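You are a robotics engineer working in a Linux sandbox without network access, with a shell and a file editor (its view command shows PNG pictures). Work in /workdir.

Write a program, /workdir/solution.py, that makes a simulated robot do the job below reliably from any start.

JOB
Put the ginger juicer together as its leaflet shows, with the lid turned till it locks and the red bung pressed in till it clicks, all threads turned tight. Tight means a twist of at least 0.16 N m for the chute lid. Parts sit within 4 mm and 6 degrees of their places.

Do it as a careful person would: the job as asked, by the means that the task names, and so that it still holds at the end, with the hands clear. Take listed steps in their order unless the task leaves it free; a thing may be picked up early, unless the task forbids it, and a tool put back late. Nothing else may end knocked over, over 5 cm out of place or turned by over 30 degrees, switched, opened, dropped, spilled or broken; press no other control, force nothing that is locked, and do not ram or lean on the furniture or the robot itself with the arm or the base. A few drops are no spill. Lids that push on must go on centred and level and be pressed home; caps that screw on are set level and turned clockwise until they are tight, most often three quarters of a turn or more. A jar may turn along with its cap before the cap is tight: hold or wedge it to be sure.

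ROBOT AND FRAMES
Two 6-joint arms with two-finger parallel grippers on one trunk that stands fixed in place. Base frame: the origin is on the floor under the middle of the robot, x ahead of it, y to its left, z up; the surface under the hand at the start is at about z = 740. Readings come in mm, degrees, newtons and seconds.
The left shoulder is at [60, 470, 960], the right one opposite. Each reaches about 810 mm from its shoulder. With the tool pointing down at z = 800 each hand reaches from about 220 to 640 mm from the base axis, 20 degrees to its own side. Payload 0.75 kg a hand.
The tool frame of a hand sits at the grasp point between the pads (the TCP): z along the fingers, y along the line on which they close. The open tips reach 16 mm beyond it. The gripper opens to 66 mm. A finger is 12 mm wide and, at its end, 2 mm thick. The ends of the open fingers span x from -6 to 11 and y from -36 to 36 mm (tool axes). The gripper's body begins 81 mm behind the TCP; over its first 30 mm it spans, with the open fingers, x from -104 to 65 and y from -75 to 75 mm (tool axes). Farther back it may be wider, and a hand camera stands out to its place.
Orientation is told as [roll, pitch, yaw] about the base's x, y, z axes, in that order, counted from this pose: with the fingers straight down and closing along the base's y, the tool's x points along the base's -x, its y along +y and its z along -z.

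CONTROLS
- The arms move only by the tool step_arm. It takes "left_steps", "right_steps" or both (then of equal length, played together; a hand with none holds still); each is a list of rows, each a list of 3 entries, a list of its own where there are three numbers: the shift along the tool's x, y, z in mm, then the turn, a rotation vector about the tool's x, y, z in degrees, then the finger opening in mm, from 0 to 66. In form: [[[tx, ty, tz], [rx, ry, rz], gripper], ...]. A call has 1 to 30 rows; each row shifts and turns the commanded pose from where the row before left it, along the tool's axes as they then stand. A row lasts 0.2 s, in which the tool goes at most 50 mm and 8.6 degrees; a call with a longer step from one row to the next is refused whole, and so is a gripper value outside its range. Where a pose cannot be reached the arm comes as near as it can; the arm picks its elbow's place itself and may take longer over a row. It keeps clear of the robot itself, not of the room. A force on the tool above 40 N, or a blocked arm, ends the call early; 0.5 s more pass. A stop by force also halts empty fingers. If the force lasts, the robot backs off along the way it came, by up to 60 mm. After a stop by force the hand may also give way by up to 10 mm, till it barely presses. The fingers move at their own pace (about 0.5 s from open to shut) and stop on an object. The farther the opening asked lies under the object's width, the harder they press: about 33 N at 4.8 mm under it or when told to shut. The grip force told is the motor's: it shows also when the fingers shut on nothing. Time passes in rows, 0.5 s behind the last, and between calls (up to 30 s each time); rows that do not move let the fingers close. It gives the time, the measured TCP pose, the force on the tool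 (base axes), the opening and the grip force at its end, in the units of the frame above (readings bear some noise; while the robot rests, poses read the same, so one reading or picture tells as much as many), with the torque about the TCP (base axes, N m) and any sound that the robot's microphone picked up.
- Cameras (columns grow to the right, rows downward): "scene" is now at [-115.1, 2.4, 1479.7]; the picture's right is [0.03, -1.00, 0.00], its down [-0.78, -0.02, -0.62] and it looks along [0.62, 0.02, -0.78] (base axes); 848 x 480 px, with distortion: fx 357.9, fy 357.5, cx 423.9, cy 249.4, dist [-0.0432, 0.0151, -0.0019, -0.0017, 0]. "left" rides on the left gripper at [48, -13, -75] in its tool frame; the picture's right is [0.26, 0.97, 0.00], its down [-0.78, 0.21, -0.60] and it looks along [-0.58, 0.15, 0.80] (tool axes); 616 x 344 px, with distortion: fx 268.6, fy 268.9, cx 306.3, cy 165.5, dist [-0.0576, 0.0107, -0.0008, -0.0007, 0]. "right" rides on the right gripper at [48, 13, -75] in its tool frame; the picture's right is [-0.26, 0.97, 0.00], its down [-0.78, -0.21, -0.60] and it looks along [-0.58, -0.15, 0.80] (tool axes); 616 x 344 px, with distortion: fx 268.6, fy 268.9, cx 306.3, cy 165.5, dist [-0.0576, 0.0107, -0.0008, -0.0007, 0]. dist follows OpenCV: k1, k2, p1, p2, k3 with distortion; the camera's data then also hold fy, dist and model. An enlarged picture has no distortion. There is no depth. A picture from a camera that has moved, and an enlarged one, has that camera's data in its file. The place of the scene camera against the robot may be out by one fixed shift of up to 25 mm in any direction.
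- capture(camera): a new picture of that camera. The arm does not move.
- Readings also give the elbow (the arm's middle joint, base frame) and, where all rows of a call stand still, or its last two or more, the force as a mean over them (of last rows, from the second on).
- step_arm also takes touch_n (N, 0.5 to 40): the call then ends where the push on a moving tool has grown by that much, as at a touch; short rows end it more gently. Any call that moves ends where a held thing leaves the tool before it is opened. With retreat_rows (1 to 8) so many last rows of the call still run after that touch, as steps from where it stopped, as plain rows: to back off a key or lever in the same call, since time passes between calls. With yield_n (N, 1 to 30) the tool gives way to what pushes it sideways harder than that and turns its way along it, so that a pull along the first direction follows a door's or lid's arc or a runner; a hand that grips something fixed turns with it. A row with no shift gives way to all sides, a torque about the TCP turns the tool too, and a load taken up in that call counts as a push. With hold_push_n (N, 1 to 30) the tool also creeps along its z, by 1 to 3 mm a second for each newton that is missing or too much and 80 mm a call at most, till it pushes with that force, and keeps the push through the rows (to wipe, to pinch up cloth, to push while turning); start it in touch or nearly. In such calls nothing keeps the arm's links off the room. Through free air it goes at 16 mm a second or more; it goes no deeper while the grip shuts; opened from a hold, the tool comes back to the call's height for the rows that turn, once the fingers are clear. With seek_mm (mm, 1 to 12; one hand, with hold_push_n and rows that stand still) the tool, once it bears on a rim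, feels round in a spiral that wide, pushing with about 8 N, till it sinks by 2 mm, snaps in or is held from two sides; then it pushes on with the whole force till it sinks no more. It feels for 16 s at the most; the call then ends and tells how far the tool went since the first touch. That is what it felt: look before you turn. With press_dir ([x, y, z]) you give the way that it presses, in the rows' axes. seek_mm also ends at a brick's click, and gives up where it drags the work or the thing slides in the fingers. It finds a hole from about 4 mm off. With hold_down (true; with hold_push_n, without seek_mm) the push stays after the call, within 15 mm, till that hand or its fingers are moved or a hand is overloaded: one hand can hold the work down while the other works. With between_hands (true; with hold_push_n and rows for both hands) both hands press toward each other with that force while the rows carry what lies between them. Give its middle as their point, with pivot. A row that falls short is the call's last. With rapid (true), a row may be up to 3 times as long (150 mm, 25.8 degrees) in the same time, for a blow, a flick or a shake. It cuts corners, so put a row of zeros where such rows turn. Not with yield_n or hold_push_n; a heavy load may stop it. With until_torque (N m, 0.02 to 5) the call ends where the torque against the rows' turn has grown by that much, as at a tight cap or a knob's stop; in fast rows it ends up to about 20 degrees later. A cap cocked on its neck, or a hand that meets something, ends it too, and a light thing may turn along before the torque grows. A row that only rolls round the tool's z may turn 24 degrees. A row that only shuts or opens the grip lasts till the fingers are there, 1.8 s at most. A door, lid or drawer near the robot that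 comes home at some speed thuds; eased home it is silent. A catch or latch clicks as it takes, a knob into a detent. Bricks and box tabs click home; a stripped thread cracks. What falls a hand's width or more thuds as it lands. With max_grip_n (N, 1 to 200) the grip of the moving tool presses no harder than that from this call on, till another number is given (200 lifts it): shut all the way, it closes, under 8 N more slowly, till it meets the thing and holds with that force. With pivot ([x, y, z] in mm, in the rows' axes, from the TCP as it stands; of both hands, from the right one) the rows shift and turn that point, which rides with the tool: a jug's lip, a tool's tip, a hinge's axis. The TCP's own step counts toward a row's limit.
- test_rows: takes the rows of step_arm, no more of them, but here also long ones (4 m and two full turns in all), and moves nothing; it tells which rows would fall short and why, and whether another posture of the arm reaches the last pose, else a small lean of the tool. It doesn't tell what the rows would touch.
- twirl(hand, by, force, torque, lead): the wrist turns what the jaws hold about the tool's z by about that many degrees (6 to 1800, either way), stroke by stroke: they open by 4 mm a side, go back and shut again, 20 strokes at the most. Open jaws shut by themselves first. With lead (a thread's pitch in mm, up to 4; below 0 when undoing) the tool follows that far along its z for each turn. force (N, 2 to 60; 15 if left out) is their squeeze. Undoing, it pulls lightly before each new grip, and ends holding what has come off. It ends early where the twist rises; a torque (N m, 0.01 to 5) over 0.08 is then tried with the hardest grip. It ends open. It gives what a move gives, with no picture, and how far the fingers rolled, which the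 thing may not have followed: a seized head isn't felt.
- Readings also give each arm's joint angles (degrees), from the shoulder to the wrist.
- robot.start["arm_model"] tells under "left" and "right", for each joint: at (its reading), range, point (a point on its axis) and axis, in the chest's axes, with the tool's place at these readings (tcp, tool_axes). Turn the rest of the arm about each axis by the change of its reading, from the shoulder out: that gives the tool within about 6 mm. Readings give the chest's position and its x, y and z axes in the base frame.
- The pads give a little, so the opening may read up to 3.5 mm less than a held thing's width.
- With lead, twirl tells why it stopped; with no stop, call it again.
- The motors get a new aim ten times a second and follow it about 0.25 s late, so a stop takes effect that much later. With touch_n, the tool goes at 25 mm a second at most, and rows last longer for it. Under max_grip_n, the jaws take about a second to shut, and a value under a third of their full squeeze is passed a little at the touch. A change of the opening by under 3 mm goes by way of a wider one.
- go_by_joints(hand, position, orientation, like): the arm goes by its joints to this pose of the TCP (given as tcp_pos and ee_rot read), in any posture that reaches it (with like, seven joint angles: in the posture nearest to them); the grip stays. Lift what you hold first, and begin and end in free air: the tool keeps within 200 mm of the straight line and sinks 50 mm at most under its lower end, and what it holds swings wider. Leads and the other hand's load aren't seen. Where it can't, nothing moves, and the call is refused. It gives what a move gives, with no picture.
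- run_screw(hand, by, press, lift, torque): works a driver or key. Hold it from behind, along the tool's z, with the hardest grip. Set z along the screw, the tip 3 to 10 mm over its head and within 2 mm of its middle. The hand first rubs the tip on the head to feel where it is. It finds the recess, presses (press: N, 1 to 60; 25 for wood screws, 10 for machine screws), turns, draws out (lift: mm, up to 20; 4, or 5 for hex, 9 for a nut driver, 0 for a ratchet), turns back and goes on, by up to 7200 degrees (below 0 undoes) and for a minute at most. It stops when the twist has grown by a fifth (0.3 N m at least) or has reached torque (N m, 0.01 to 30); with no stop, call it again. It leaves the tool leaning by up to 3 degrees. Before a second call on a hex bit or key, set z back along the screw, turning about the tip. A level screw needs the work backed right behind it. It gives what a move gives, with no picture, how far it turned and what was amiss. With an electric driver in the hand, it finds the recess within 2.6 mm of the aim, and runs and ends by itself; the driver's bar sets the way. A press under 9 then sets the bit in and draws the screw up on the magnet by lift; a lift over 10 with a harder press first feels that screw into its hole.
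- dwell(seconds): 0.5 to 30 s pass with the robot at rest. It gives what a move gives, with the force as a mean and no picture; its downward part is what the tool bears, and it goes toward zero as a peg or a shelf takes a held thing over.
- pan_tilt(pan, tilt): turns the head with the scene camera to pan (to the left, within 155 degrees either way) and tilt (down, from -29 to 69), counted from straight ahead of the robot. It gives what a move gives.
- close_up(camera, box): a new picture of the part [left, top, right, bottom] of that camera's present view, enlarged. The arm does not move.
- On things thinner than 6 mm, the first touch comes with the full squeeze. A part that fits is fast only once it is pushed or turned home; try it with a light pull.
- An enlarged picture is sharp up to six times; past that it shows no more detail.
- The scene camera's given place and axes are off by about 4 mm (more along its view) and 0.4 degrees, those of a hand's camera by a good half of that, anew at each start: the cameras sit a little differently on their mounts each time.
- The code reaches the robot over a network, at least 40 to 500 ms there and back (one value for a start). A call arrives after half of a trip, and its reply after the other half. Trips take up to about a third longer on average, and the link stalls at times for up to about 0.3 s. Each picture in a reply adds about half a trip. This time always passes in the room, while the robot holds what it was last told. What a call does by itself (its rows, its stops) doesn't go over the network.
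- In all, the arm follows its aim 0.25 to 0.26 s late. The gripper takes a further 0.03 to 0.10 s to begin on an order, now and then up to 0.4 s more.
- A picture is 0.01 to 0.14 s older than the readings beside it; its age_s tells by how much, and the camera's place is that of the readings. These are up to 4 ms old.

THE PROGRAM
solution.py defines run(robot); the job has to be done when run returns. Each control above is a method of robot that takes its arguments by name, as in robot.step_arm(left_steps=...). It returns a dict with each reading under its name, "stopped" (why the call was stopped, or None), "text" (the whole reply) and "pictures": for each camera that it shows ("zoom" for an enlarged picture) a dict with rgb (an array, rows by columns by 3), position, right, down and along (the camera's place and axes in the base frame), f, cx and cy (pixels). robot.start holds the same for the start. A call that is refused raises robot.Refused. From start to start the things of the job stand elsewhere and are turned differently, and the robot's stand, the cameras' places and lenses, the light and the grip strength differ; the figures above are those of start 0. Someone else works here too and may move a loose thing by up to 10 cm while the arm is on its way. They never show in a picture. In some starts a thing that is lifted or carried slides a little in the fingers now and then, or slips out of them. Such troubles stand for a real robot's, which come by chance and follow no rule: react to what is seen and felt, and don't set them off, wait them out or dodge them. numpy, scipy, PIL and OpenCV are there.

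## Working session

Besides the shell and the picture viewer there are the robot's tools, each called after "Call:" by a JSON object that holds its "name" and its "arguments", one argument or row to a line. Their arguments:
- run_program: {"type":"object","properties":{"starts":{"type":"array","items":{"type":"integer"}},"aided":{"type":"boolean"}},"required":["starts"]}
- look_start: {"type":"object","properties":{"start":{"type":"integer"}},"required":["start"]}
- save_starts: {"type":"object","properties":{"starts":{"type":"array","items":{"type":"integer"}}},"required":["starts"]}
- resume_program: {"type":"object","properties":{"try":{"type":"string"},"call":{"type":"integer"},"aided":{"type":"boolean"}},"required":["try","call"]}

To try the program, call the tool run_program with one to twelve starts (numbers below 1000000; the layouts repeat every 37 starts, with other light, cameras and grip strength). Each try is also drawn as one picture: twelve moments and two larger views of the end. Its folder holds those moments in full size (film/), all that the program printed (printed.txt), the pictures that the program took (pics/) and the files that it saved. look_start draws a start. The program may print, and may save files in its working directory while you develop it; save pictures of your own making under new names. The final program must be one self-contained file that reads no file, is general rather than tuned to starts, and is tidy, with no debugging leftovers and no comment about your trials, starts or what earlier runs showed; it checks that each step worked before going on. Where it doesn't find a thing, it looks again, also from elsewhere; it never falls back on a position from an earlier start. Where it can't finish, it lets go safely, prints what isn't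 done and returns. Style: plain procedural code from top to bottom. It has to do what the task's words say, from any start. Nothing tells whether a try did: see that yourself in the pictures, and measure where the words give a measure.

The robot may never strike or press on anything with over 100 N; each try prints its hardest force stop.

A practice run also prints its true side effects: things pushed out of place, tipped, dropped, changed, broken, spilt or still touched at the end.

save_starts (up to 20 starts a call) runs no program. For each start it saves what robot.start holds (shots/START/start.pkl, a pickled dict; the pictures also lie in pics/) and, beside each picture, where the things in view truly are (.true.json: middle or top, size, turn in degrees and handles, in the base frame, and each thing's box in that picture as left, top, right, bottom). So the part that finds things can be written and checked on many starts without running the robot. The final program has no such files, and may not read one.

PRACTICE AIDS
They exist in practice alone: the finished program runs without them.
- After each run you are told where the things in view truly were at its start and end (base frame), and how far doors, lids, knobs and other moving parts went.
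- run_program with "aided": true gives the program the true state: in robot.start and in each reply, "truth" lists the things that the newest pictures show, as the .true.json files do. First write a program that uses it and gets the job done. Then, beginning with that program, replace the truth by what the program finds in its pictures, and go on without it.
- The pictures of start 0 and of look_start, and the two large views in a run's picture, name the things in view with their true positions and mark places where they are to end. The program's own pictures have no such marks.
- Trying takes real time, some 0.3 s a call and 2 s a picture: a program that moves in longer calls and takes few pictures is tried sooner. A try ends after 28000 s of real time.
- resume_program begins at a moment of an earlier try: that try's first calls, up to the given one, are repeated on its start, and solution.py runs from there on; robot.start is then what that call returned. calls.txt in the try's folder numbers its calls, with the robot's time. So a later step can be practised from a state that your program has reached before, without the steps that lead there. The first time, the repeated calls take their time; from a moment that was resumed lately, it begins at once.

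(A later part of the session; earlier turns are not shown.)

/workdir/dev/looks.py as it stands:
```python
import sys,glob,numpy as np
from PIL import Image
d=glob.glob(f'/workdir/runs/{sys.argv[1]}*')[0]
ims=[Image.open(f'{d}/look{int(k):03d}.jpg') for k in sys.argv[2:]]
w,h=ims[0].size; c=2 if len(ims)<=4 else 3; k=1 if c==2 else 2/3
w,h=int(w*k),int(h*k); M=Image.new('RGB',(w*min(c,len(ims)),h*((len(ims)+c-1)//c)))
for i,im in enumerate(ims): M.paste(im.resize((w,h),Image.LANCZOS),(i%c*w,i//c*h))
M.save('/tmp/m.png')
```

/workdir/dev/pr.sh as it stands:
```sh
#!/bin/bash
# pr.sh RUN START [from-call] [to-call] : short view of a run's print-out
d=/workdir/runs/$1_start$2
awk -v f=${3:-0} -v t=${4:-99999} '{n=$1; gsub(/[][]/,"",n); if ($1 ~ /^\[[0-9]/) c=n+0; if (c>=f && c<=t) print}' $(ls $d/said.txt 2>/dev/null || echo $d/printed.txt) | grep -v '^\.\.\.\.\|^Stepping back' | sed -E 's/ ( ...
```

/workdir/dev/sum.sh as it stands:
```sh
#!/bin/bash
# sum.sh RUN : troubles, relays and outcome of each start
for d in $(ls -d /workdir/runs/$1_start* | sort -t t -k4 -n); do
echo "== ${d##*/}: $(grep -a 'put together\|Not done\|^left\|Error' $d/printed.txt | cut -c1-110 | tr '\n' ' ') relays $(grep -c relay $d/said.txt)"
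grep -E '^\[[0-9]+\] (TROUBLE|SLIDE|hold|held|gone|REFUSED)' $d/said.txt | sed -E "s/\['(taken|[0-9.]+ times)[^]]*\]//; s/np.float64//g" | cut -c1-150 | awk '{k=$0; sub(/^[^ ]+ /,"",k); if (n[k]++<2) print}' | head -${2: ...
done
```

Call:
{"name": "run_program", "arguments": {
  "starts": [9,28,16,17,18,19,20,21,23,24,25,26],
  "aided": true
}}

```text
start 9: the program ran to its end; ended at 819 s after 488 calls; force stops 0; side effects: none; picture: runs/040_start9/film.png
truly, at the start (base frame, mm): juicer base middle [592.0, 80.0, 816.0], turned -90.0 degrees; juice cup middle [726.0, -130.0, 782.0], turned -4.0 degrees; froth sieve middle [470.0, -106.0, 764.0], turned 34.0 degrees; pulp cup middle [367.0, -334.0, 781.0], turned 174.0 degrees; juicing bowl middle [661.0, 290.0, 783.0], turned 2.0 degrees; wiper cage middle [420.0, 139.0, 777.0], turned -65.0 degrees; strainer screen middle [420.0, 294.0, 779.0], turned 90.0 degrees; juicer auger middle [515.0, 450.0, 780.0], turned -135.0 degrees; feed hopper middle [477.0, 16.0, 768.0], turned -36.0 degrees; ginger pusher middle [502.0, -322.0, 779.0], turned 122.0 degrees; spout bung middle [415.0, -245.0, 769.0], turned -90.0 degrees; chute lid middle [621.0, -275.0, 778.0], turned -16.0 degrees; bung holder middle [415.0, -245.0, 759.0], turned -90.0 degrees; juicer prep board middle [530.0, 80.0, 746.0], turned -90.0 degrees
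truly, at the end (base frame, mm): juicer base middle [592.0, 80.0, 816.0], turned -90.0 degrees; juice cup middle [590.0, 178.0, 798.0], turned 31.0 degrees; froth sieve middle [590.0, 178.0, 832.0], turned 57.0 degrees; pulp cup middle [590.0, -19.0, 798.0], turned 131.0 degrees; juicing bowl middle [599.0, 82.0, 883.0], turned -91.0 degrees; wiper cage middle [588.0, 81.0, 882.0], turned 13.0 degrees; strainer screen middle [588.0, 81.0, 884.0], turned -1.0 degrees; feed hopper middle [589.0, 80.0, 957.0], turned -72.0 degrees; ginger pusher middle [589.0, 79.0, 956.0], turned 27.0 degrees; spout bung middle [590.0, 158.0, 889.0], turned 45.0 degrees; chute lid middle [589.0, 81.0, 931.0], turned -156.0 degrees
Stepping back: a move was stopped: stopped in row 8 (left hand): the held thing left the tool; the commanded pose is now the measured one
The juicer is put together.
['heard: snap']

start 28: the program ran to its end; ended at 865 s after 470 calls; force stops 0; side effects: none; picture: runs/040_start28/film.png
truly, at the start (base frame, mm): juicer base middle [593.0, 32.0, 816.0], turned -91.0 degrees; juice cup middle [716.0, -149.0, 783.0], turned 95.0 degrees; froth sieve middle [430.0, -201.0, 764.0], turned 44.0 degrees; pulp cup middle [460.0, -96.0, 788.0], turned 114.0 degrees; juicing bowl middle [715.0, 345.0, 781.0], turned 172.0 degrees; wiper cage middle [462.0, 43.0, 777.0], turned 53.0 degrees; strainer screen middle [498.0, 233.0, 779.0], turned -91.0 degrees; juicer auger middle [535.0, 314.0, 780.0], turned -78.0 degrees; feed hopper middle [403.0, 160.0, 768.0], turned -46.0 degrees; ginger pusher middle [553.0, -187.0, 791.0], turned 93.0 degrees; spout bung middle [411.0, -291.0, 769.0], turned -91.0 degrees; chute lid middle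 [641.0, -373.0, 774.0], turned -8.0 degrees; bung holder middle [411.0, -291.0, 759.0], turned -91.0 degrees; juicer prep board middle [530.0, 32.0, 746.0], turned -91.0 degrees
truly, at the end (base frame, mm): juicer base middle [593.0, 32.0, 816.0], turned -91.0 degrees; juice cup middle [593.0, 131.0, 798.0], turned 70.0 degrees; froth sieve middle [593.0, 130.0, 832.0], turned -137.0 degrees; pulp cup middle [590.0, -67.0, 798.0], turned 94.0 degrees; juicing bowl middle [600.0, 34.0, 883.0], turned -92.0 degrees; wiper cage middle [589.0, 34.0, 882.0], turned -14.0 degrees; strainer screen middle [590.0, 33.0, 884.0], turned -13.0 degrees; juicer auger middle [591.0, 32.0, 885.0], turned -29.0 degrees; feed hopper middle [590.0, 33.0, 957.0], turned -127.0 degrees; ginger pusher middle [591.0, 31.0, 956.0], turned 158.0 degrees; spout bung middle [594.0, 110.0, 889.0], turned -4.0 degrees; chute lid middle [590.0, 33.0, 931.0], turned -110.0 degrees
The juicer is put together.
['heard: snap']

start 16: the program ran to its end; ended at 731 s after 429 calls; force stops 0; side effects: none; picture: runs/040_start16/film.png
truly, at the start (base frame, mm): juicer base middle [537.0, -22.0, 816.0], turned -89.0 degrees; juice cup middle [588.0, -224.0, 788.0], turned -89.0 degrees; froth sieve middle [453.0, -351.0, 764.0], turned 156.0 degrees; pulp cup middle [665.0, -110.0, 783.0], turned -144.0 degrees; juicing bowl middle [608.0, 308.0, 783.0], turned -61.0 degrees; wiper cage middle [432.0, 372.0, 774.0], turned -75.0 degrees; strainer screen middle [324.0, 94.0, 779.0], turned -38.0 degrees; juicer auger middle [423.0, 63.0, 780.0], turned -75.0 degrees; feed hopper middle [411.0, -66.0, 768.0], turned 170.0 degrees; ginger pusher middle [506.0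, -254.0, 791.0], turned 171.0 degrees; spout bung middle [366.0, -350.0, 769.0], turned -89.0 degrees; chute lid middle [589.0, -413.0, 776.0], turned -22.0 degrees; bung holder middle [366.0, -350.0, 759.0], turned -89.0 degrees; juicer prep board middle [474.0, -23.0, 746.0], turned -89.0 degrees
truly, at the end (base frame, mm): juicer base middle [537.0, -22.0, 816.0], turned -89.0 degrees; juice cup middle [532.0, 77.0, 798.0], turned -37.0 degrees; froth sieve middle [532.0, 78.0, 832.0], turned -150.0 degrees; pulp cup middle [537.0, -121.0, 798.0], turned -80.0 degrees; juicing bowl middle [543.0, -21.0, 883.0], turned -88.0 degrees; wiper cage middle [533.0, -22.0, 882.0], turned 173.0 degrees; strainer screen middle [533.0, -23.0, 884.0], turned -59.0 degrees; juicer auger middle [534.0, -22.0, 885.0], turned -88.0 degrees; feed hopper middle [532.0, -23.0, 957.0], turned -118.0 degrees; ginger pusher middle [532.0, -22.0, 956.0], turned 93.0 degrees; spout bung middle [530.0, 54.0, 889.0], turned 173.0 degrees; chute lid middle [533.0, -23.0, 931.0], turned -85.0 degrees; bung holder middle [366.0, -350.0, 759.0], turned -89.0 degrees
The juicer is put together.
['heard: snap']

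start 17: the program ran to its end; ended at 923 s after 442 calls; force stops 0; side effects: none; picture: runs/040_start17/film.png
truly, at the start (base frame, mm): juicer base middle [480.0, 73.0, 816.0], turned -177.0 degrees; juice cup middle [458.0, -91.0, 788.0], turned 46.0 degrees; froth sieve middle [284.0, -77.0, 764.0], turned -140.0 degrees; pulp cup middle [417.0, -252.0, 788.0], turned -87.0 degrees; juicing bowl middle [558.0, 285.0, 783.0], turned -106.0 degrees; wiper cage middle [394.0, 433.0, 773.0], turned -171.0 degrees; strainer screen middle [419.0, 233.0, 779.0], turned 28.0 degrees; juicer auger middle [325.0, 288.0, 780.0], turned -111.0 degrees; feed hopper middle [595.0, -122.0, 768.0], turned 27.0 degrees; ginger pusher middle [350.0, -390.0, 779.0], turned -127.0 degrees; spout bung middle [315.0, -295.0, 769.0], turned -90.0 degrees; chute lid middle [529.0, -312.0, 778.0], turned -52.0 degrees; bung holder middle [315.0, -295.0, 759.0], turned -90.0 degrees; juicer prep board middle [430.0, 30.0, 746.0], turned -90.0 degrees; compress cloth middle [723.0, -375.0, 749.0], its own corners [[612.0, -231.0, 741.0], [806.0, -233.0, 744.0], [818.0, -503.0, 741.0], [619.0, -511.0, 741.0]], 45% lying open
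truly, at the end (base frame, mm): juicer base middle [480.0, 73.0, 816.0], turned -177.0 degrees; juice cup middle [579.0, 79.0, 798.0], turned 95.0 degrees; pulp cup middle [382.0, 71.0, 798.0], turned 16.0 degrees; juicing bowl middle [482.0, 66.0, 883.0], turned -177.0 degrees; wiper cage middle [481.0, 75.0, 882.0], turned 79.0 degrees; strainer screen middle [481.0, 75.0, 884.0], turned -28.0 degrees; feed hopper middle [481.0, 76.0, 957.0], turned 81.0 degrees; ginger pusher middle [480.0, 76.0, 956.0], turned 31.0 degrees; chute lid middle [481.0, 76.0, 931.0], turned -123.0 degrees; bung holder middle [316.0, -296.0, 759.0], turned -90.0 degrees
Stepping back: a move was stopped: stopped in row 9 (left hand): the held thing left the tool; the commanded pose is now the measured one
Stepping back: the sieve is not where it was
The juicer is put together.
['heard: snap']

start 18: the program ran to its end; ended at 757 s after 460 calls; force stops 0; side effects: none; picture: runs/040_start18/film.png
truly, at the start (base frame, mm): juicer base middle [567.0, 78.0, 816.0], turned -120.0 degrees; juice cup middle [623.0, -137.0, 788.0], turned 29.0 degrees; froth sieve middle [389.0, -97.0, 764.0], turned -37.0 degrees; pulp cup middle [542.0, -151.0, 788.0], turned -90.0 degrees; juicing bowl middle [635.0, 379.0, 783.0], turned 94.0 degrees; wiper cage middle [476.0, 473.0, 774.0], turned -77.0 degrees; strainer screen middle [462.0, 302.0, 779.0], turned 101.0 degrees; juicer auger middle [399.0, 122.0, 780.0], turned 63.0 degrees; feed hopper middle [367.0, 248.0, 768.0], turned 80.0 degrees; ginger pusher middle [473.0, -329.0, 779.0], turned -41.0 degrees; spout bung middle [422.0, -247.0, 769.0], turned -90.0 degrees; chute lid middle [622.0, -313.0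, 776.0], turned 84.0 degrees; juicer prep board middle [535.0, 79.0, 746.0], turned -90.0 degrees; bung holder middle [422.0, -247.0, 759.0], turned -90.0 degrees
truly, at the end (base frame, mm): juicer base middle [567.0, 78.0, 816.0], turned -120.0 degrees; juice cup middle [614.0, 166.0, 798.0], turned 54.0 degrees; froth sieve middle [614.0, 167.0, 832.0], turned -31.0 degrees; pulp cup middle [516.0, -7.0, 798.0], turned -75.0 degrees; juicing bowl middle [573.0, 76.0, 883.0], turned -119.0 degrees; wiper cage middle [565.0, 82.0, 882.0], turned -154.0 degrees; strainer screen middle [564.0, 80.0, 884.0], turned 157.0 degrees; feed hopper middle [563.0, 80.0, 957.0], turned -9.0 degrees; ginger pusher middle [564.0, 79.0, 956.0], turned -121.0 degrees; spout bung middle [602.0, 147.0, 889.0], turned 37.0 degrees; chute lid middle [564.0, 80.0, 931.0], turned 5.0 degrees
The juicer is put together.
['heard: snap']

start 19: the program ran to its end; ended at 762 s after 367 calls; force stops 0; side effects: none; picture: runs/040_start19/film.png
truly, at the start (base frame, mm): juicer base middle [493.0, 130.0, 816.0], turned -90.0 degrees; juice cup middle [623.0, 193.0, 782.0], turned -38.0 degrees; froth sieve middle [420.0, -95.0, 764.0], turned -120.0 degrees; pulp cup middle [272.0, 30.0, 788.0], turned -125.0 degrees; juicing bowl middle [535.0, 396.0, 783.0], turned -90.0 degrees; wiper cage middle [357.0, 317.0, 777.0], turned 83.0 degrees; strainer screen middle [319.0, 179.0, 779.0], turned -96.0 degrees; juicer auger middle [312.0, 480.0, 780.0], turned 8.0 degrees; feed hopper middle [376.0, 71.0, 768.0], turned -60.0 degrees; ginger pusher middle [466.0, -294.0, 779.0], turned -92.0 degrees; spout bung middle [315.0, -195.0, 769.0], turned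 -90.0 degrees; chute lid middle [532.0, -77.0, 778.0], turned -93.0 degrees; bung holder middle [315.0, -195.0, 759.0], turned -90.0 degrees; juicer prep board middle [430.0, 130.0, 746.0], turned -90.0 degrees
truly, at the end (base frame, mm): juicer base middle [493.0, 130.0, 816.0], turned -90.0 degrees; juice cup middle [490.0, 230.0, 798.0], turned -126.0 degrees; froth sieve middle [489.0, 230.0, 832.0], turned -106.0 degrees; pulp cup middle [491.0, 31.0, 798.0], turned 134.0 degrees; juicing bowl middle [499.0, 132.0, 883.0], turned -91.0 degrees; wiper cage middle [488.0, 133.0, 882.0], turned 147.0 degrees; strainer screen middle [490.0, 132.0, 884.0], turned -150.0 degrees; juicer auger middle [490.0, 130.0, 885.0], turned 31.0 degrees; feed hopper middle [488.0, 130.0, 957.0], turned -63.0 degrees; ginger pusher middle [488.0, 129.0, 956.0], turned -55.0 degrees; spout bung middle [490.0, 208.0, 889.0], turned -131.0 degrees; chute lid middle [489.0, 131.0, 931.0], turned 117.0 degrees
The juicer is put together.
['heard: snap']

start 20: the program ran to its end; ended at 586 s after 258 calls; force stops 0; side effects: none; picture: runs/040_start20/film.png
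truly, at the start (base frame, mm): juicer base middle [549.0, 54.0, 816.0], turned -104.0 degrees; juice cup middle [434.0, -321.0, 783.0], turned 150.0 degrees; froth sieve middle [383.0, -93.0, 764.0], turned 127.0 degrees; pulp cup middle [329.0, -334.0, 776.0], turned 102.0 degrees; juicing bowl middle [626.0, 412.0, 783.0], turned 80.0 degrees; wiper cage middle [349.0, 259.0, 777.0], turned -100.0 degrees; strainer screen middle [501.0, 403.0, 779.0], turned 175.0 degrees; juicer auger middle [328.0, 132.0, 780.0], turned 67.0 degrees; feed hopper middle [343.0, 6.0, 768.0], turned -31.0 degrees; ginger pusher middle [670.0, -132.0, 779.0], turned 12.0 degrees; spout bung middle [365.0, -245.0, 769.0], turned -90.0 degrees; chute lid middle [580.0, -235.0, 778.0], turned -90.0 degrees; bung holder middle [365.0, -245.0, 759.0], turned -90.0 degrees; juicer prep board middle [480.0, 80.0, 746.0], turned -90.0 degrees
truly, at the end (base frame, mm): juicer base middle [549.0, 54.0, 816.0], turned -104.0 degrees; juice cup middle [572.0, 151.0, 798.0], turned -86.0 degrees; froth sieve middle [572.0, 150.0, 832.0], turned 153.0 degrees; pulp cup middle [523.0, -41.0, 798.0], turned 52.0 degrees; juicing bowl middle [367.0, -126.0, 783.0], turned 0.0 degrees; wiper cage middle [349.0, 259.0, 777.0], turned -100.0 degrees; strainer screen middle [501.0, 403.0, 779.0], turned 176.0 degrees; juicer auger middle [328.0, 132.0, 780.0], turned 67.0 degrees; feed hopper middle [343.0, 6.0, 768.0], turned -30.0 degrees; ginger pusher middle [670.0, -132.0, 779.0], turned 12.0 degrees; spout bung middle [365.0, -245.0, 769.0], turned -90.0 degrees; chute lid middle [580.0, -235.0, 778.0], turned -90.0 degrees
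Stepping back: the bowl is not where it was
Stepping back: the bowl is not where it was
Stepping back: the bowl is not where it was
Stepping back: the bowl is not where it was
Stepping back: the bowl is not where it was
Stepping back: the bowl is not where it was
Stepping back: the bowl is not where it was
Stepping back: the bowl is not where it was
Not done: mount the bowl, mount the bung, fasten the bung, mount the cage, mount the strainer, mount the auger, mount the lid, fasten the lid, mount the hopper, mount the pusher
[]

start 21: the program ran to its end; ended at 647 s after 382 calls; force stops 0; side effects: none; picture: runs/040_start21/film.png
truly, at the start (base frame, mm): juicer base middle [535.0, -63.0, 816.0], turned -90.0 degrees; juice cup middle [317.0, -485.0, 776.0], turned -66.0 degrees; froth sieve middle [388.0, -255.0, 764.0], turned -81.0 degrees; pulp cup middle [556.0, -262.0, 788.0], turned 108.0 degrees; juicing bowl middle [387.0, 320.0, 783.0], turned 99.0 degrees; wiper cage middle [330.0, 2.0, 777.0], turned 2.0 degrees; strainer screen middle [329.0, 135.0, 779.0], turned 37.0 degrees; juicer auger middle [432.0, 43.0, 780.0], turned 7.0 degrees; feed hopper middle [419.0, -33.0, 768.0], turned -79.0 degrees; ginger pusher middle [400.0, -469.0, 779.0], turned -104.0 degrees; spout bung middle [357.0, -388.0, 769.0], turned -90.0 degrees; chute lid middle [558.0, -473.0, 774.0], turned 162.0 degrees; juicer prep board middle [473.0, -63.0, 746.0], turned -90.0 degrees; bung holder middle [357.0, -388.0, 759.0], turned -90.0 degrees
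truly, at the end (base frame, mm): juicer base middle [535.0, -63.0, 816.0], turned -90.0 degrees; juice cup middle [532.0, 36.0, 798.0], turned 44.0 degrees; froth sieve middle [531.0, 36.0, 832.0], turned 22.0 degrees; pulp cup middle [533.0, -162.0, 798.0], turned 118.0 degrees; juicing bowl middle [541.0, -62.0, 883.0], turned -90.0 degrees; wiper cage middle [529.0, -62.0, 882.0], turned -6.0 degrees; strainer screen middle [530.0, -62.0, 884.0], turned 3.0 degrees; juicer auger middle [532.0, -63.0, 885.0], turned -29.0 degrees; feed hopper middle [529.0, -62.0, 957.0], turned -29.0 degrees; ginger pusher middle [529.0, -62.0, 956.0], turned 26.0 degrees; spout bung middle [531.0, 14.0, 889.0], turned -45.0 degrees; chute lid middle [531.0, -63.0, 931.0], turned 91.0 degrees; bung holder middle [358.0, -387.0, 759.0], turned -90.0 degrees
Stepping back: the auger is not where it was
The juicer is put together.
['heard: snap']

start 23: the program ran to its end; ended at 835 s after 404 calls; force stops 0; side effects: none; picture: runs/040_start23/film.png
truly, at the start (base frame, mm): juicer base middle [508.0, 28.0, 816.0], turned -93.0 degrees; juice cup middle [322.0, -71.0, 788.0], turned 67.0 degrees; froth sieve middle [398.0, 34.0, 764.0], turned 87.0 degrees; pulp cup middle [334.0, -374.0, 781.0], turned 152.0 degrees; juicing bowl middle [480.0, 292.0, 783.0], turned 151.0 degrees; wiper cage middle [400.0, 450.0, 771.0], turned 104.0 degrees; strainer screen middle [390.0, 139.0, 779.0], turned 12.0 degrees; juicer auger middle [314.0, 261.0, 780.0], turned 71.0 degrees; feed hopper middle [283.0, 56.0, 768.0], turned -55.0 degrees; ginger pusher middle [496.0, -376.0, 779.0], turned 118.0 degrees; spout bung middle [300.0, -285.0, 769.0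], turned -91.0 degrees; chute lid middle [515.0, -281.0, 778.0], turned -91.0 degrees; juicer prep board middle [423.0, 37.0, 746.0], turned -91.0 degrees; bung holder middle [300.0, -285.0, 759.0], turned -91.0 degrees
truly, at the end (base frame, mm): juicer base middle [508.0, 28.0, 816.0], turned -93.0 degrees; juice cup middle [511.0, 126.0, 798.0], turned 99.0 degrees; froth sieve middle [512.0, 127.0, 832.0], turned -79.0 degrees; pulp cup middle [502.0, -70.0, 798.0], turned 153.0 degrees; juicing bowl middle [516.0, 30.0, 883.0], turned -93.0 degrees; wiper cage middle [507.0, 29.0, 882.0], turned -8.0 degrees; strainer screen middle [506.0, 29.0, 884.0], turned -11.0 degrees; juicer auger middle [506.0, 29.0, 885.0], turned 148.0 degrees; feed hopper middle [507.0, 29.0, 957.0], turned 28.0 degrees; ginger pusher middle [506.0, 29.0, 956.0], turned 71.0 degrees; spout bung middle [510.0, 106.0, 889.0], turned -14.0 degrees; chute lid middle [506.0, 29.0, 931.0], turned -179.0 degrees; bung holder middle [299.0, -286.0, 759.0], turned -91.0 degrees
Stepping back: the auger is not where it was
The juicer is put together.
['heard: snap']

start 24: the program ran to its end; ended at 468 s after 280 calls; force stops 0; side effects: none; picture: runs/040_start24/film.png
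truly, at the start (base frame, mm): juicer base middle [571.0, -44.0, 816.0], turned -71.0 degrees; juice cup middle [593.0, -240.0, 788.0], turned -89.0 degrees; froth sieve middle [376.0, -466.0, 752.0], turned 132.0 degrees; pulp cup middle [410.0, 27.0, 788.0], turned -177.0 degrees; juicing bowl middle [591.0, 264.0, 783.0], turned 63.0 degrees; wiper cage middle [337.0, 308.0, 777.0], turned -19.0 degrees; strainer screen middle [440.0, 234.0, 779.0], turned -8.0 degrees; juicer auger middle [316.0, 95.0, 780.0], turned -105.0 degrees; feed hopper middle [327.0, -109.0, 768.0], turned 19.0 degrees; ginger pusher middle [357.0, -291.0, 791.0], turned -76.0 degrees; spout bung middle [371.0, -367.0, 769.0], turned -89.0 degrees; chute lid middle [586.0, -334.0, 778.0], turned 1.0 degrees; juicer prep board middle [478.0, -40.0, 746.0], turned -89.0 degrees; bung holder middle [371.0, -367.0, 759.0], turned -89.0 degrees
truly, at the end (base frame, mm): juicer base middle [571.0, -44.0, 816.0], turned -71.0 degrees; juice cup middle [537.0, 49.0, 798.0], turned -35.0 degrees; froth sieve middle [537.0, 49.0, 832.0], turned 78.0 degrees; pulp cup middle [603.0, -137.0, 798.0], turned 177.0 degrees; juicing bowl middle [577.0, -41.0, 883.0], turned -69.0 degrees; wiper cage middle [337.0, 308.0, 777.0], turned -19.0 degrees; strainer screen middle [440.0, 234.0, 779.0], turned -8.0 degrees; juicer auger middle [316.0, 95.0, 780.0], turned -105.0 degrees; feed hopper middle [327.0, -109.0, 768.0], turned 19.0 degrees; ginger pusher middle [357.0, -291.0, 791.0], turned -76.0 degrees; spout bung middle [540.0, 26.0, 889.0], turned 148.0 degrees; chute lid middle [586.0, -334.0, 778.0], turned 1.0 degrees; bung holder middle [371.0, -367.0, 759.0], turned -89.0 degrees
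Stepping back: a pose is out of reach
Stepping back: the bung is not in the spout
Stepping back: no hand can take the bung to its place
Stepping back: no hand can take the bung to its place
Stepping back: no hand can take the bung to its place
Stepping back: no hand can take the bung to its place
Stepping back: no hand can take the bung to its place
Stepping back: no hand can take the bung to its place
Stepping back: no hand can take the bung to its place
Stepping back: no hand can take the bung to its place
Not done: mount the bung, fasten the bung, mount the cage, mount the strainer, mount the auger, mount the lid, fasten the lid, mount the hopper, mount the pusher
['heard: snap']

start 25: the program ran to its end; ended at 885 s after 447 calls; force stops 0; side effects: none; picture: runs/040_start25/film.png
truly, at the start (base frame, mm): juicer base middle [492.0, 148.0, 816.0], turned -173.0 degrees; juice cup middle [620.0, -36.0, 788.0], turned -171.0 degrees; froth sieve middle [354.0, -116.0, 764.0], turned -30.0 degrees; pulp cup middle [455.0, -147.0, 788.0], turned -151.0 degrees; juicing bowl middle [619.0, 461.0, 783.0], turned 7.0 degrees; wiper cage middle [401.0, 304.0, 777.0], turned 28.0 degrees; strainer screen middle [554.0, 322.0, 779.0], turned -65.0 degrees; juicer auger middle [324.0, 462.0, 780.0], turned -36.0 degrees; feed hopper middle [342.0, 8.0, 768.0], turned 44.0 degrees; ginger pusher middle [496.0, -38.0, 791.0], turned -42.0 degrees; spout bung middle [372.0, -216.0, 769.0], turned -88.0 degrees; chute lid middle [502.0, -289.0, 774.0], turned 59.0 degrees; bung holder middle [372.0, -216.0, 759.0], turned -88.0 degrees; juicer prep board middle [478.0, 112.0, 746.0], turned -88.0 degrees
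truly, at the end (base frame, mm): juicer base middle [492.0, 148.0, 816.0], turned -173.0 degrees; juice cup middle [591.0, 162.0, 798.0], turned -173.0 degrees; froth sieve middle [590.0, 162.0, 832.0], turned 22.0 degrees; pulp cup middle [394.0, 139.0, 798.0], turned -44.0 degrees; juicing bowl middle [495.0, 142.0, 883.0], turned -174.0 degrees; wiper cage middle [494.0, 152.0, 882.0], turned 85.0 degrees; strainer screen middle [492.0, 152.0, 884.0], turned -130.0 degrees; feed hopper middle [494.0, 151.0, 957.0], turned 66.0 degrees; ginger pusher middle [493.0, 151.0, 956.0], turned -159.0 degrees; spout bung middle [570.0, 159.0, 889.0], turned -158.0 degrees; chute lid middle [493.0, 151.0, 931.0], turned 16.0 degrees
Stepping back: a straight move is out of reach
The juicer is put together.
['heard: snap']

start 26: the program ran to its end; ended at 807 s after 449 calls; force stops 0; side effects: none; picture: runs/040_start26/film.png
truly, at the start (base frame, mm): juicer base middle [543.0, 80.0, 816.0], turned -90.0 degrees; juice cup middle [605.0, -127.0, 788.0], turned 37.0 degrees; froth sieve middle [370.0, -135.0, 764.0], turned -90.0 degrees; pulp cup middle [485.0, -150.0, 788.0], turned -90.0 degrees; juicing bowl middle [585.0, 346.0, 783.0], turned -90.0 degrees; wiper cage middle [394.0, 280.0, 777.0], turned 155.0 degrees; strainer screen middle [345.0, 147.0, 779.0], turned -57.0 degrees; juicer auger middle [455.0, 488.0, 773.0], turned -111.0 degrees; feed hopper middle [345.0, -48.0, 768.0], turned -133.0 degrees; ginger pusher middle [432.0, -229.0, 791.0], turned 13.0 degrees; spout bung middle [365.0, -245.0, 769.0], turned -90.0 degrees; chute lid middle [555.0, -266.0, 778.0], turned -119.0 degrees; bung holder middle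 [365.0, -245.0, 759.0], turned -90.0 degrees; juicer prep board middle [480.0, 80.0, 746.0], turned -90.0 degrees
truly, at the end (base frame, mm): juicer base middle [543.0, 80.0, 816.0], turned -90.0 degrees; juice cup middle [541.0, 179.0, 798.0], turned 71.0 degrees; froth sieve middle [541.0, 179.0, 832.0], turned -59.0 degrees; pulp cup middle [541.0, -18.0, 798.0], turned -110.0 degrees; juicing bowl middle [551.0, 82.0, 883.0], turned -91.0 degrees; wiper cage middle [540.0, 80.0, 882.0], turned 178.0 degrees; strainer screen middle [541.0, 81.0, 884.0], turned -62.0 degrees; juicer auger middle [540.0, 80.0, 885.0], turned 151.0 degrees; feed hopper middle [540.0, 81.0, 957.0], turned -97.0 degrees; ginger pusher middle [540.0, 81.0, 956.0], turned -58.0 degrees; spout bung middle [542.0, 158.0, 889.0], turned -27.0 degrees; chute lid middle [541.0, 81.0, 931.0], turned 15.0 degrees
Stepping back: the bowl is not in the hand
Stepping back: the cage is not in the hand
The juicer is put together.
['heard: snap']
```

```bash
cd /workdir; bash dev/sum.sh 040 6; grep -h '] key' runs/040_start*/said.txt | sed -E 's/auger:\[[^]]*\]//; s/ t[0-9]+ \[.*//' | tr '\n' ';'; echo; grep -h 'seat miss auger' runs/040_start*/said.txt | cut -d' ' -f5- | tr '\n' ';'
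```

```text
== 040_start16: The juicer is put together.  relays 3
== 040_start17: The juicer is put together.  relays 2
[102] TROUBLE a move was stopped: stopped in row 9 (left hand): the held thing left the tool; the commanded pose is now the measured one ['stopped in 
[104] hold 0.0 (0.23741242613407737, 70)
[118] TROUBLE the sieve is not where it was 
== 040_start18: The juicer is put together.  relays 4
[185] held [0.78, 0.71, 0.57, 0.76, 0.64, 0.43, 0.7, 0.59, 0.49, 0.62, 0.72, 0.77, 0.52, 0.43, 0.47, 0.3]
== 040_start19: The juicer is put together.  relays 0
== 040_start20: Not done: mount the bowl, mount the bung, fasten the bung, mount the cage, mount the strainer, mount the auger  relays 2
[134] held [0.61, 0.57, 0.56, 0.57, 0.19, 0.12, 0.56, 0.57, 0.55, 0.18, 0.15, 0.56, 0.47, 0.46, 0.17, 0.14]
[140] held [0.6, 0.57, 0.56, 0.57, 0.2, 0.16, 0.57, 0.57, 0.44, 0.19, 0.15, 0.56, 0.42, 0.39, 0.2, 0.15]
[152] TROUBLE the bowl is not where it was 
[164] TROUBLE the bowl is not where it was 
== 040_start21: The juicer is put together.  relays 0
[229] TROUBLE the auger is not where it was 
== 040_start23: The juicer is put together.  relays 1
[137] held [0.79, 0.75, 0.75, 0.73, 0.64, 0.6, 0.74, 0.74, 0.7, 0.54, 0.37, 0.73, 0.67, 0.73, 0.36, 0.41]
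[246] TROUBLE the auger is not where it was 
== 040_start24: Not done: mount the bung, fasten the bung, mount the cage, mount the strainer, mount the auger, mount the lid,  relays 1
[28] TROUBLE a pose is out of reach 
[204] TROUBLE the bung is not in the spout 
[214] TROUBLE no hand can take the bung to its place 
[222] TROUBLE no hand can take the bung to its place 
== 040_start25: The juicer is put together.  relays 3
[31] TROUBLE a straight move is out of reach 
[40] gone pusher
== 040_start26: The juicer is put together.  relays 2
[83] held [0.91]
[135] hold 0.0 (0.6796128327961538, 335)
[135] TROUBLE the bowl is not in the hand []
[243] hold 0.0 (0.6441454628260733, 226)
[243] TROUBLE the cage is not in the hand ['stopped in row 1 (left hand): the held thing left the tool; the commanded pose is now the measured one']
== 040_start28: The juicer is put together.  relays 4
== 040_start9: The juicer is put together.  relays 4
[269] TROUBLE a move was stopped: stopped in row 8 (left hand): the held thing left the tool; the commanded pose is now the measured one ['stopped in 
[271] hold 0.0 (0.16666666666666666, 6)
[277] key 91.5 0.34 0.14 1.0 -75  y-75;[294] key 15.0 0.45 0.12 1.0 -110  y-111;[290] key 25.5 0.2 0.12 1.0 63  y63;[215] key 1.5 0.22 0.1 1.0 7  y8;[243] key 174.0 0.29 0.12 1.0 8  y10;[243] key 7.5 0.22 0.08 1.0 71  y71;[262] key 352.5 0.22 0.1 1.0 69  y70;[299] key 4.5 0.2 0.12 1.0 -35  y-36;[300] key 18.0 0.28 0.13 1.0 -111  y-111;[316] key 66.0 0.66 0.08 1.0 -82  y-78;[259] key 1.5 0.4 0.09 1.0 -137  y-135;[280] key 0.0 0.35 0.11 1.0 -147  y-145;
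[-0.98 -0.81 -2.32];[ 0.97 -0.75 -1.47];[ 0.05 -1.32  1.72];[-0.41 -0.8   0.57];[-0.61 -0.02 -0.43];[ 0.16 -0.34 -0.03];[-0.76 -0.31 -0.54];[-0.61 -0.05  1.92];[ 0.76  0.28 -0.23];[ 1.09 -1.75 -1.02];
```

```bash
cd /workdir; bash dev/pr.sh 040 20 | grep -n "'bowl'" | head -4; bash dev/pr.sh 040 20 | awk '/STEP move_part \[.bowl/{n++} n>=1 && n<=3' | cut -c1-200 | head -45
```

```text
79:[118] STEP move_part ['bowl'] 75
102:[148] STEP move_part ['bowl'] 87
109:[162] STEP move_part ['bowl'] 98
116:[174] STEP move_part ['bowl'] 108
[118] STEP move_part ['bowl'] 75
[118] PLAN bowl left (-42.7, 54.5, 3.7, 1) tilt 30 cost 3.6 relay [368. -144. 752.] 1.0
[121] look l all=0.76/428 shift [1. -0.4 1.1 0.1 0.3 0.1] bowl: e [2.5 -0.9 -0.3] tilt 0.0/0 foot 752.0
[123] look l all=0.73/389 shift [0.5 -0.1 0.1 0.1 0.1 -0.1] bowl: e [2.6 -1. -0.3] tilt 0.0/0 foot 752.0
[124] nudge [0.66 -0.86 0.41]
[125] take miss [0.51 -0.23 -0.24]
[126] width 3.6
[128] look l bowl=0.67/259 shift [-0.4 -0.2 -0.1 -0. 0.1 -0.] bowl: e [2.8 -1.2 -0.2] tilt 0.8/0 foot 778.0
[131] look l bowl=0.51/262 holde=0.43/41 all=0.72/231 shift [-0.3 -0.2 0.4 -0. -0.1 0.] bowl: e [-0.7 -0.1 -0.6] tilt 1.2/1 foot 767.0
[134] look l bowl=0.57/774 all=0.82/522 shift [-0.1 -0.2 0.1 0. -0.1 -0.] bowl: e [-0.9 0.4 -0.5] tilt 0.9/1 foot 766.0
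[134] held [0.61, 0.57, 0.56, 0.57, 0.19, 0.12, 0.56, 0.57, 0.55, 0.18, 0.15, 0.56, 0.47, 0.46, 0.17, 0.14]
[135] look l bowl=0.50/263 holde=0.44/41 all=0.70/226 shift [-0. -0. 0. -0. -0. 0.] bowl: e [-1. -0.5 -0.6] tilt 1.2/1 foot 765.0
[136] nudge [-0.79 0.61 -2.05]
[136] hover miss [-0.79 0.61 -2.05]
[137] look l bowl=0.53/264 all=0.79/206 shift [-0.2 0.1 -0.1 -0. -0. -0.] bowl: e [-0.6 0.2 -0.8] tilt 0.1/2 foot 755.0
[140] look l bowl=0.55/775 all=0.83/495 shift [0.1 -0.1 0.1 0.1 0. -0.] bowl: e [-0.4 0. -0.3] tilt 1.1/2 foot 755.0
[140] held [0.6, 0.57, 0.56, 0.57, 0.2, 0.16, 0.57, 0.57, 0.44, 0.19, 0.15, 0.56, 0.42, 0.39, 0.2, 0.15]
[141] look l bowl=0.50/263 all=0.76/206 shift [-0. -0. 0. -0. -0. 0.] bowl: e [-0.2 -0.3 -0.6] tilt 0.1/2 foot 755.0
[141] hover miss [-0.26 -0.04 1.72]
[144] look l bowl=0.54/274 all=0.81/197 shift [-0.1 0.1 -0.1 0. -0. 0.] bowl: e [-0.9 0. -0.5] tilt 1.4/1 foot 752.0
[144] seat miss bowl [0.84 -2.31 1.06]
[148] look l bowl=0.65/790 all=0.73/1387 shift [-0.1 -0. 0.1 -0. -0. -0.] bowl: e [-0.6 -0.2 -0.3] tilt 0.0/0 foot 752.0
[148] refit bowl [(78, 0.58, ([369.5, -146. , 752.]), 0.2), (67, 0.59, ([369.5, -146. , 752.]), 0.2)]
[148] STEP move_part ['bowl'] 87
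[148] PLAN bowl right (-42.7, 54.5, 3.7, 1) tilt 44 cost 1.5 
[152] look r bowl=0.59/287 all=0.67/393 shift [-0.9 -0.4 0. 0. 0.1 -0.2] bowl: e [-1.4 -0.7 -0.3] tilt 0.2/0 foot 752.0
[152] refit bowl [(8, 0.52, ([369.8, -149.9, 754.5]), 4.0)]
[152] TROUBLE the bowl is not where it was ['taken']
[162] juicer [0.87]
[162] SURVEY missing [] fix [-1.9 10.24] 
[162] STEP move_part ['bowl'] 98
[162] PLAN bowl right (-42.7, 54.5, 3.7, 1) tilt 44 cost 1.5 
[164] look r bowl=0.59/287 all=0.67/399 shift [-0.1 -0.3 -0.1 0. 0.1 -0.2] bowl: e [-1.3 -0.8 -0.3] tilt 0.0/0 foot 752.0
[164] refit bowl [(12, 0.54, ([369.8, -149.8, 754.4]), 3.7)]
[164] TROUBLE the bowl is not where it was ['taken']
[174] juicer [0.86]
[174] SURVEY missing [] fix [-1.9 10.24] 
```

```bash
cd /workdir; python dev/looks.py 040_start20 135 152
```

```text
(no output)
```

View /tmp/m.png

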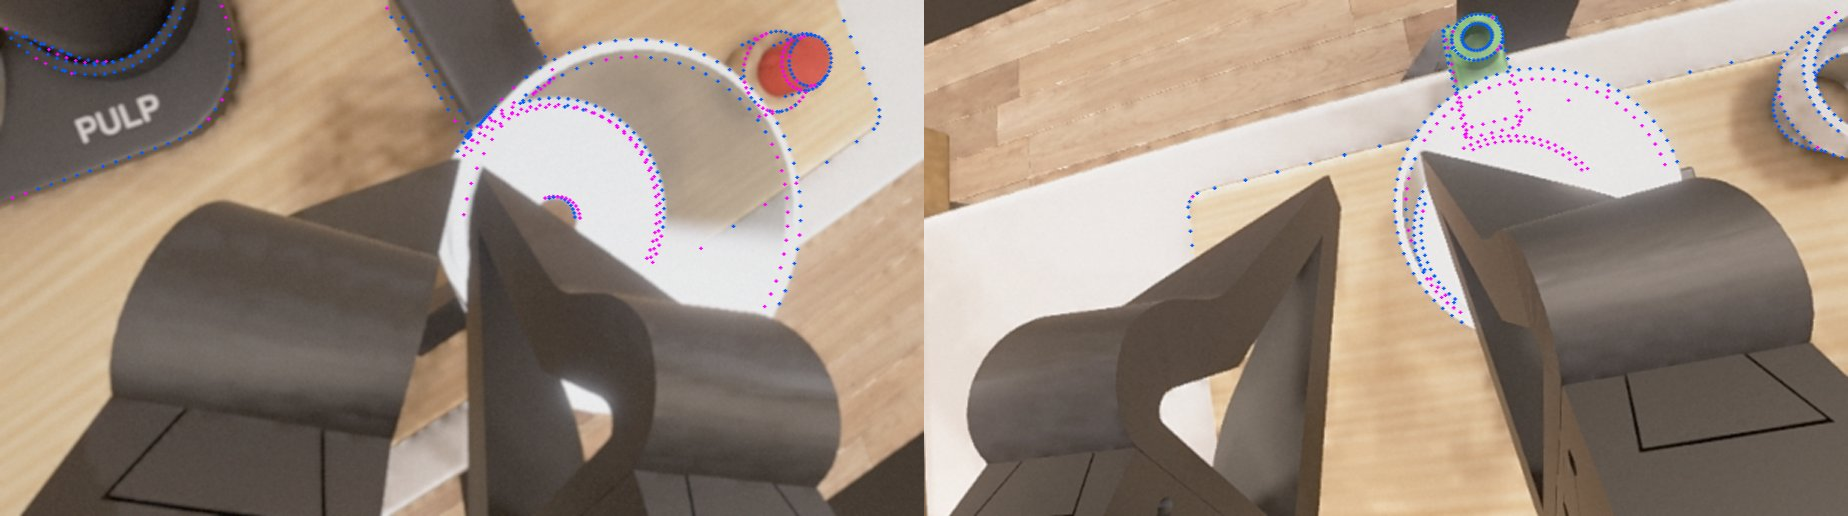

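```bash
cd /workdir; bash dev/pr.sh 040 24 8 30 | tail -12;  bash dev/pr.sh 040 24 180 215; python dev/looks.py 040_start24 203 204
```

```text
[16] look r lid=0.62/84 pulp =0.67/207 all=0.77/2184 shift [-7.6 -17.6 -0.1 0.4 1.6 0.1] 
[16] STEP fetch ['juice cup'] 40
[16] STEP move_part ['juice cup'] 51
[16] PLAN juice cup right (-26.9, 67, 3.0, 1) tilt 37 cost 3.2 
[18] look r all=0.89/414 shift [-2.3 -1.9 -1.1 -0.1 -0. -0.6] juice cup: e [-1.8 -1.4 0.] tilt 0.0/0 foot 752.0
[20] look r all=0.86/340 shift [-0.3 -0. -0.2 -0. 0. -0.1] juice cup: e [-1.8 -1.4 0.] tilt 0.0/0 foot 752.0
[21] take miss [-0.49 -0.6 -1.54]
[22] width 5.1
[24] look r all=0.86/365 shift [-0.1 -0.1 0.1 -0. -0.1 -0.] juice cup: e [-1.5 -1.1 0.1] tilt 2.6/2 foot 777.0
[28] look r cage=0.67/80 all=0.86/1249 shift [-0.5 0.4 0.8 0.1 -0.3 0.2] juice cup: e [0.8 0.1 0.6] tilt 3.2/3 foot 779.0
[28] TROUBLE a pose is out of reach ['5.99 times; it has an f, cx and cy of its own']
[30] look r all=0.84/503 shift [-0. -0. 0. 0. -0. 0.] juice cup: e [0.9 0.2 0.3] tilt 3.3/3 foot 779.0
[181] look r base=0.64/478 bowl=0.51/271 all=0.69/1028 shift [0.3 0.1 -0.1 0. 0. 0.] bung: e [0. -1.1 1.4] tilt 0.5/2 foot 893.0
[182] nudge [-0.41 -0.44 -2.89]
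[183] nudge [0.09 0.21 -0.23]
[183] hover miss [0.09 0.21 -0.23]
[186] look r base=0.64/315 bowl=0.37/257 pulp =0.63/17 all=0.60/711 shift [-0.2 0. 0. 0. -0. 0.] bung: e [0.3 -0.4 0.7] tilt 1.8/3 foot 884.0
[186] seat miss bung [1.1 1.21 0.5]
[190] look r base=0.68/549 bowl=0.52/328 pulp =0.46/25 bung=0.63/96 all=0.71/1324 shift [-0.3 -0.1 -0.2 -0. -0. -0.] bung: e [0.6 -0.6 0.] tilt 0.1/3 foot 884.0
[190] refit bung [(17, 0.68, ([537.2, 16.1, 885.5]), 1.6), (13, 0.68, ([537.3, 16.2, 886.1]), 3.0)]
[190] seated? bung [0.17 0.24 1.68] 1.6442186987005023
[190] STEP press_bung [] 96
[190] PINCH right (100, 5, -1) 2.9886026866201227
[193] look r bowl=0.60/155 strai=0.61/103 all=0.72/585 shift [0.3 -1. 0.8 0.1 -0.1 -0.3] bung: e [1.2 0.1 0.7] tilt 2.0/3 foot 884.0
[194] miss [-0.8 -1.25 -0.37]
[195] look r bowl=0.68/146 strai=0.65/104 all=0.73/498 shift [-0.2 -0.1 0.1 0.1 0. 0.] bung: e [1.6 0.7 0.8] tilt 2.2/3 foot 884.0
[196] nudge [-0.93 0.25 -0.1]
[196] miss [-0.93 0.25 -0.1]
[198] look r base=0.65/72 bowl=0.58/146 strai=0.66/53 all=0.67/401 shift [0.2 -0. 0.2 0.1 0. 0.1] bung: e [1.4 0.6 0.8] tilt 2.3/3 foot 884.0
[199] nudge [0.93 -1.06 0.65]
[199] miss [0.93 -1.06 0.65]
[200] pinch 36.1 ['heard: snap'] bowl:[578.0, -40.0, 886.0] y-72 t2 [851.0, 920.0] bung:[546.0, 29.0, 895.0] y144 t2 [883.0, 906.0]
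[204] look r bowl=0.43/587 bung=0.33/158 all=0.63/1670 shift [0.2 -0.4 0. -0. 0.1 -0.1] bung: e [6.1 4.2 0.5] tilt 0.1/0 foot 878.0
[204] bowl:[577.0, -41.0, 883.0] y-69 t0 [852.0, 914.0] bung:[540.0, 26.0, 889.0] y148 t0 [878.0, 900.0]
[204] refit bung [(-61, 0.17, ([536.9, 16.9, 884.4]), 1.1), (-18, 0.35, ([536.8, 16.6, 878.4]), 0.1)]
[204] TROUBLE the bung is not in the spout ['5.98 times; it has an f, cx and cy of its own']
[214] juicer [0.81]
[214] SURVEY missing [] fix [8.42 13.26] lid:e3 bung:e213
[214] STEP move_part ['bung'] 102
[214] TROUBLE no hand can take the bung to its place ['2.91 times; it has an f, cx and cy of its own']
```

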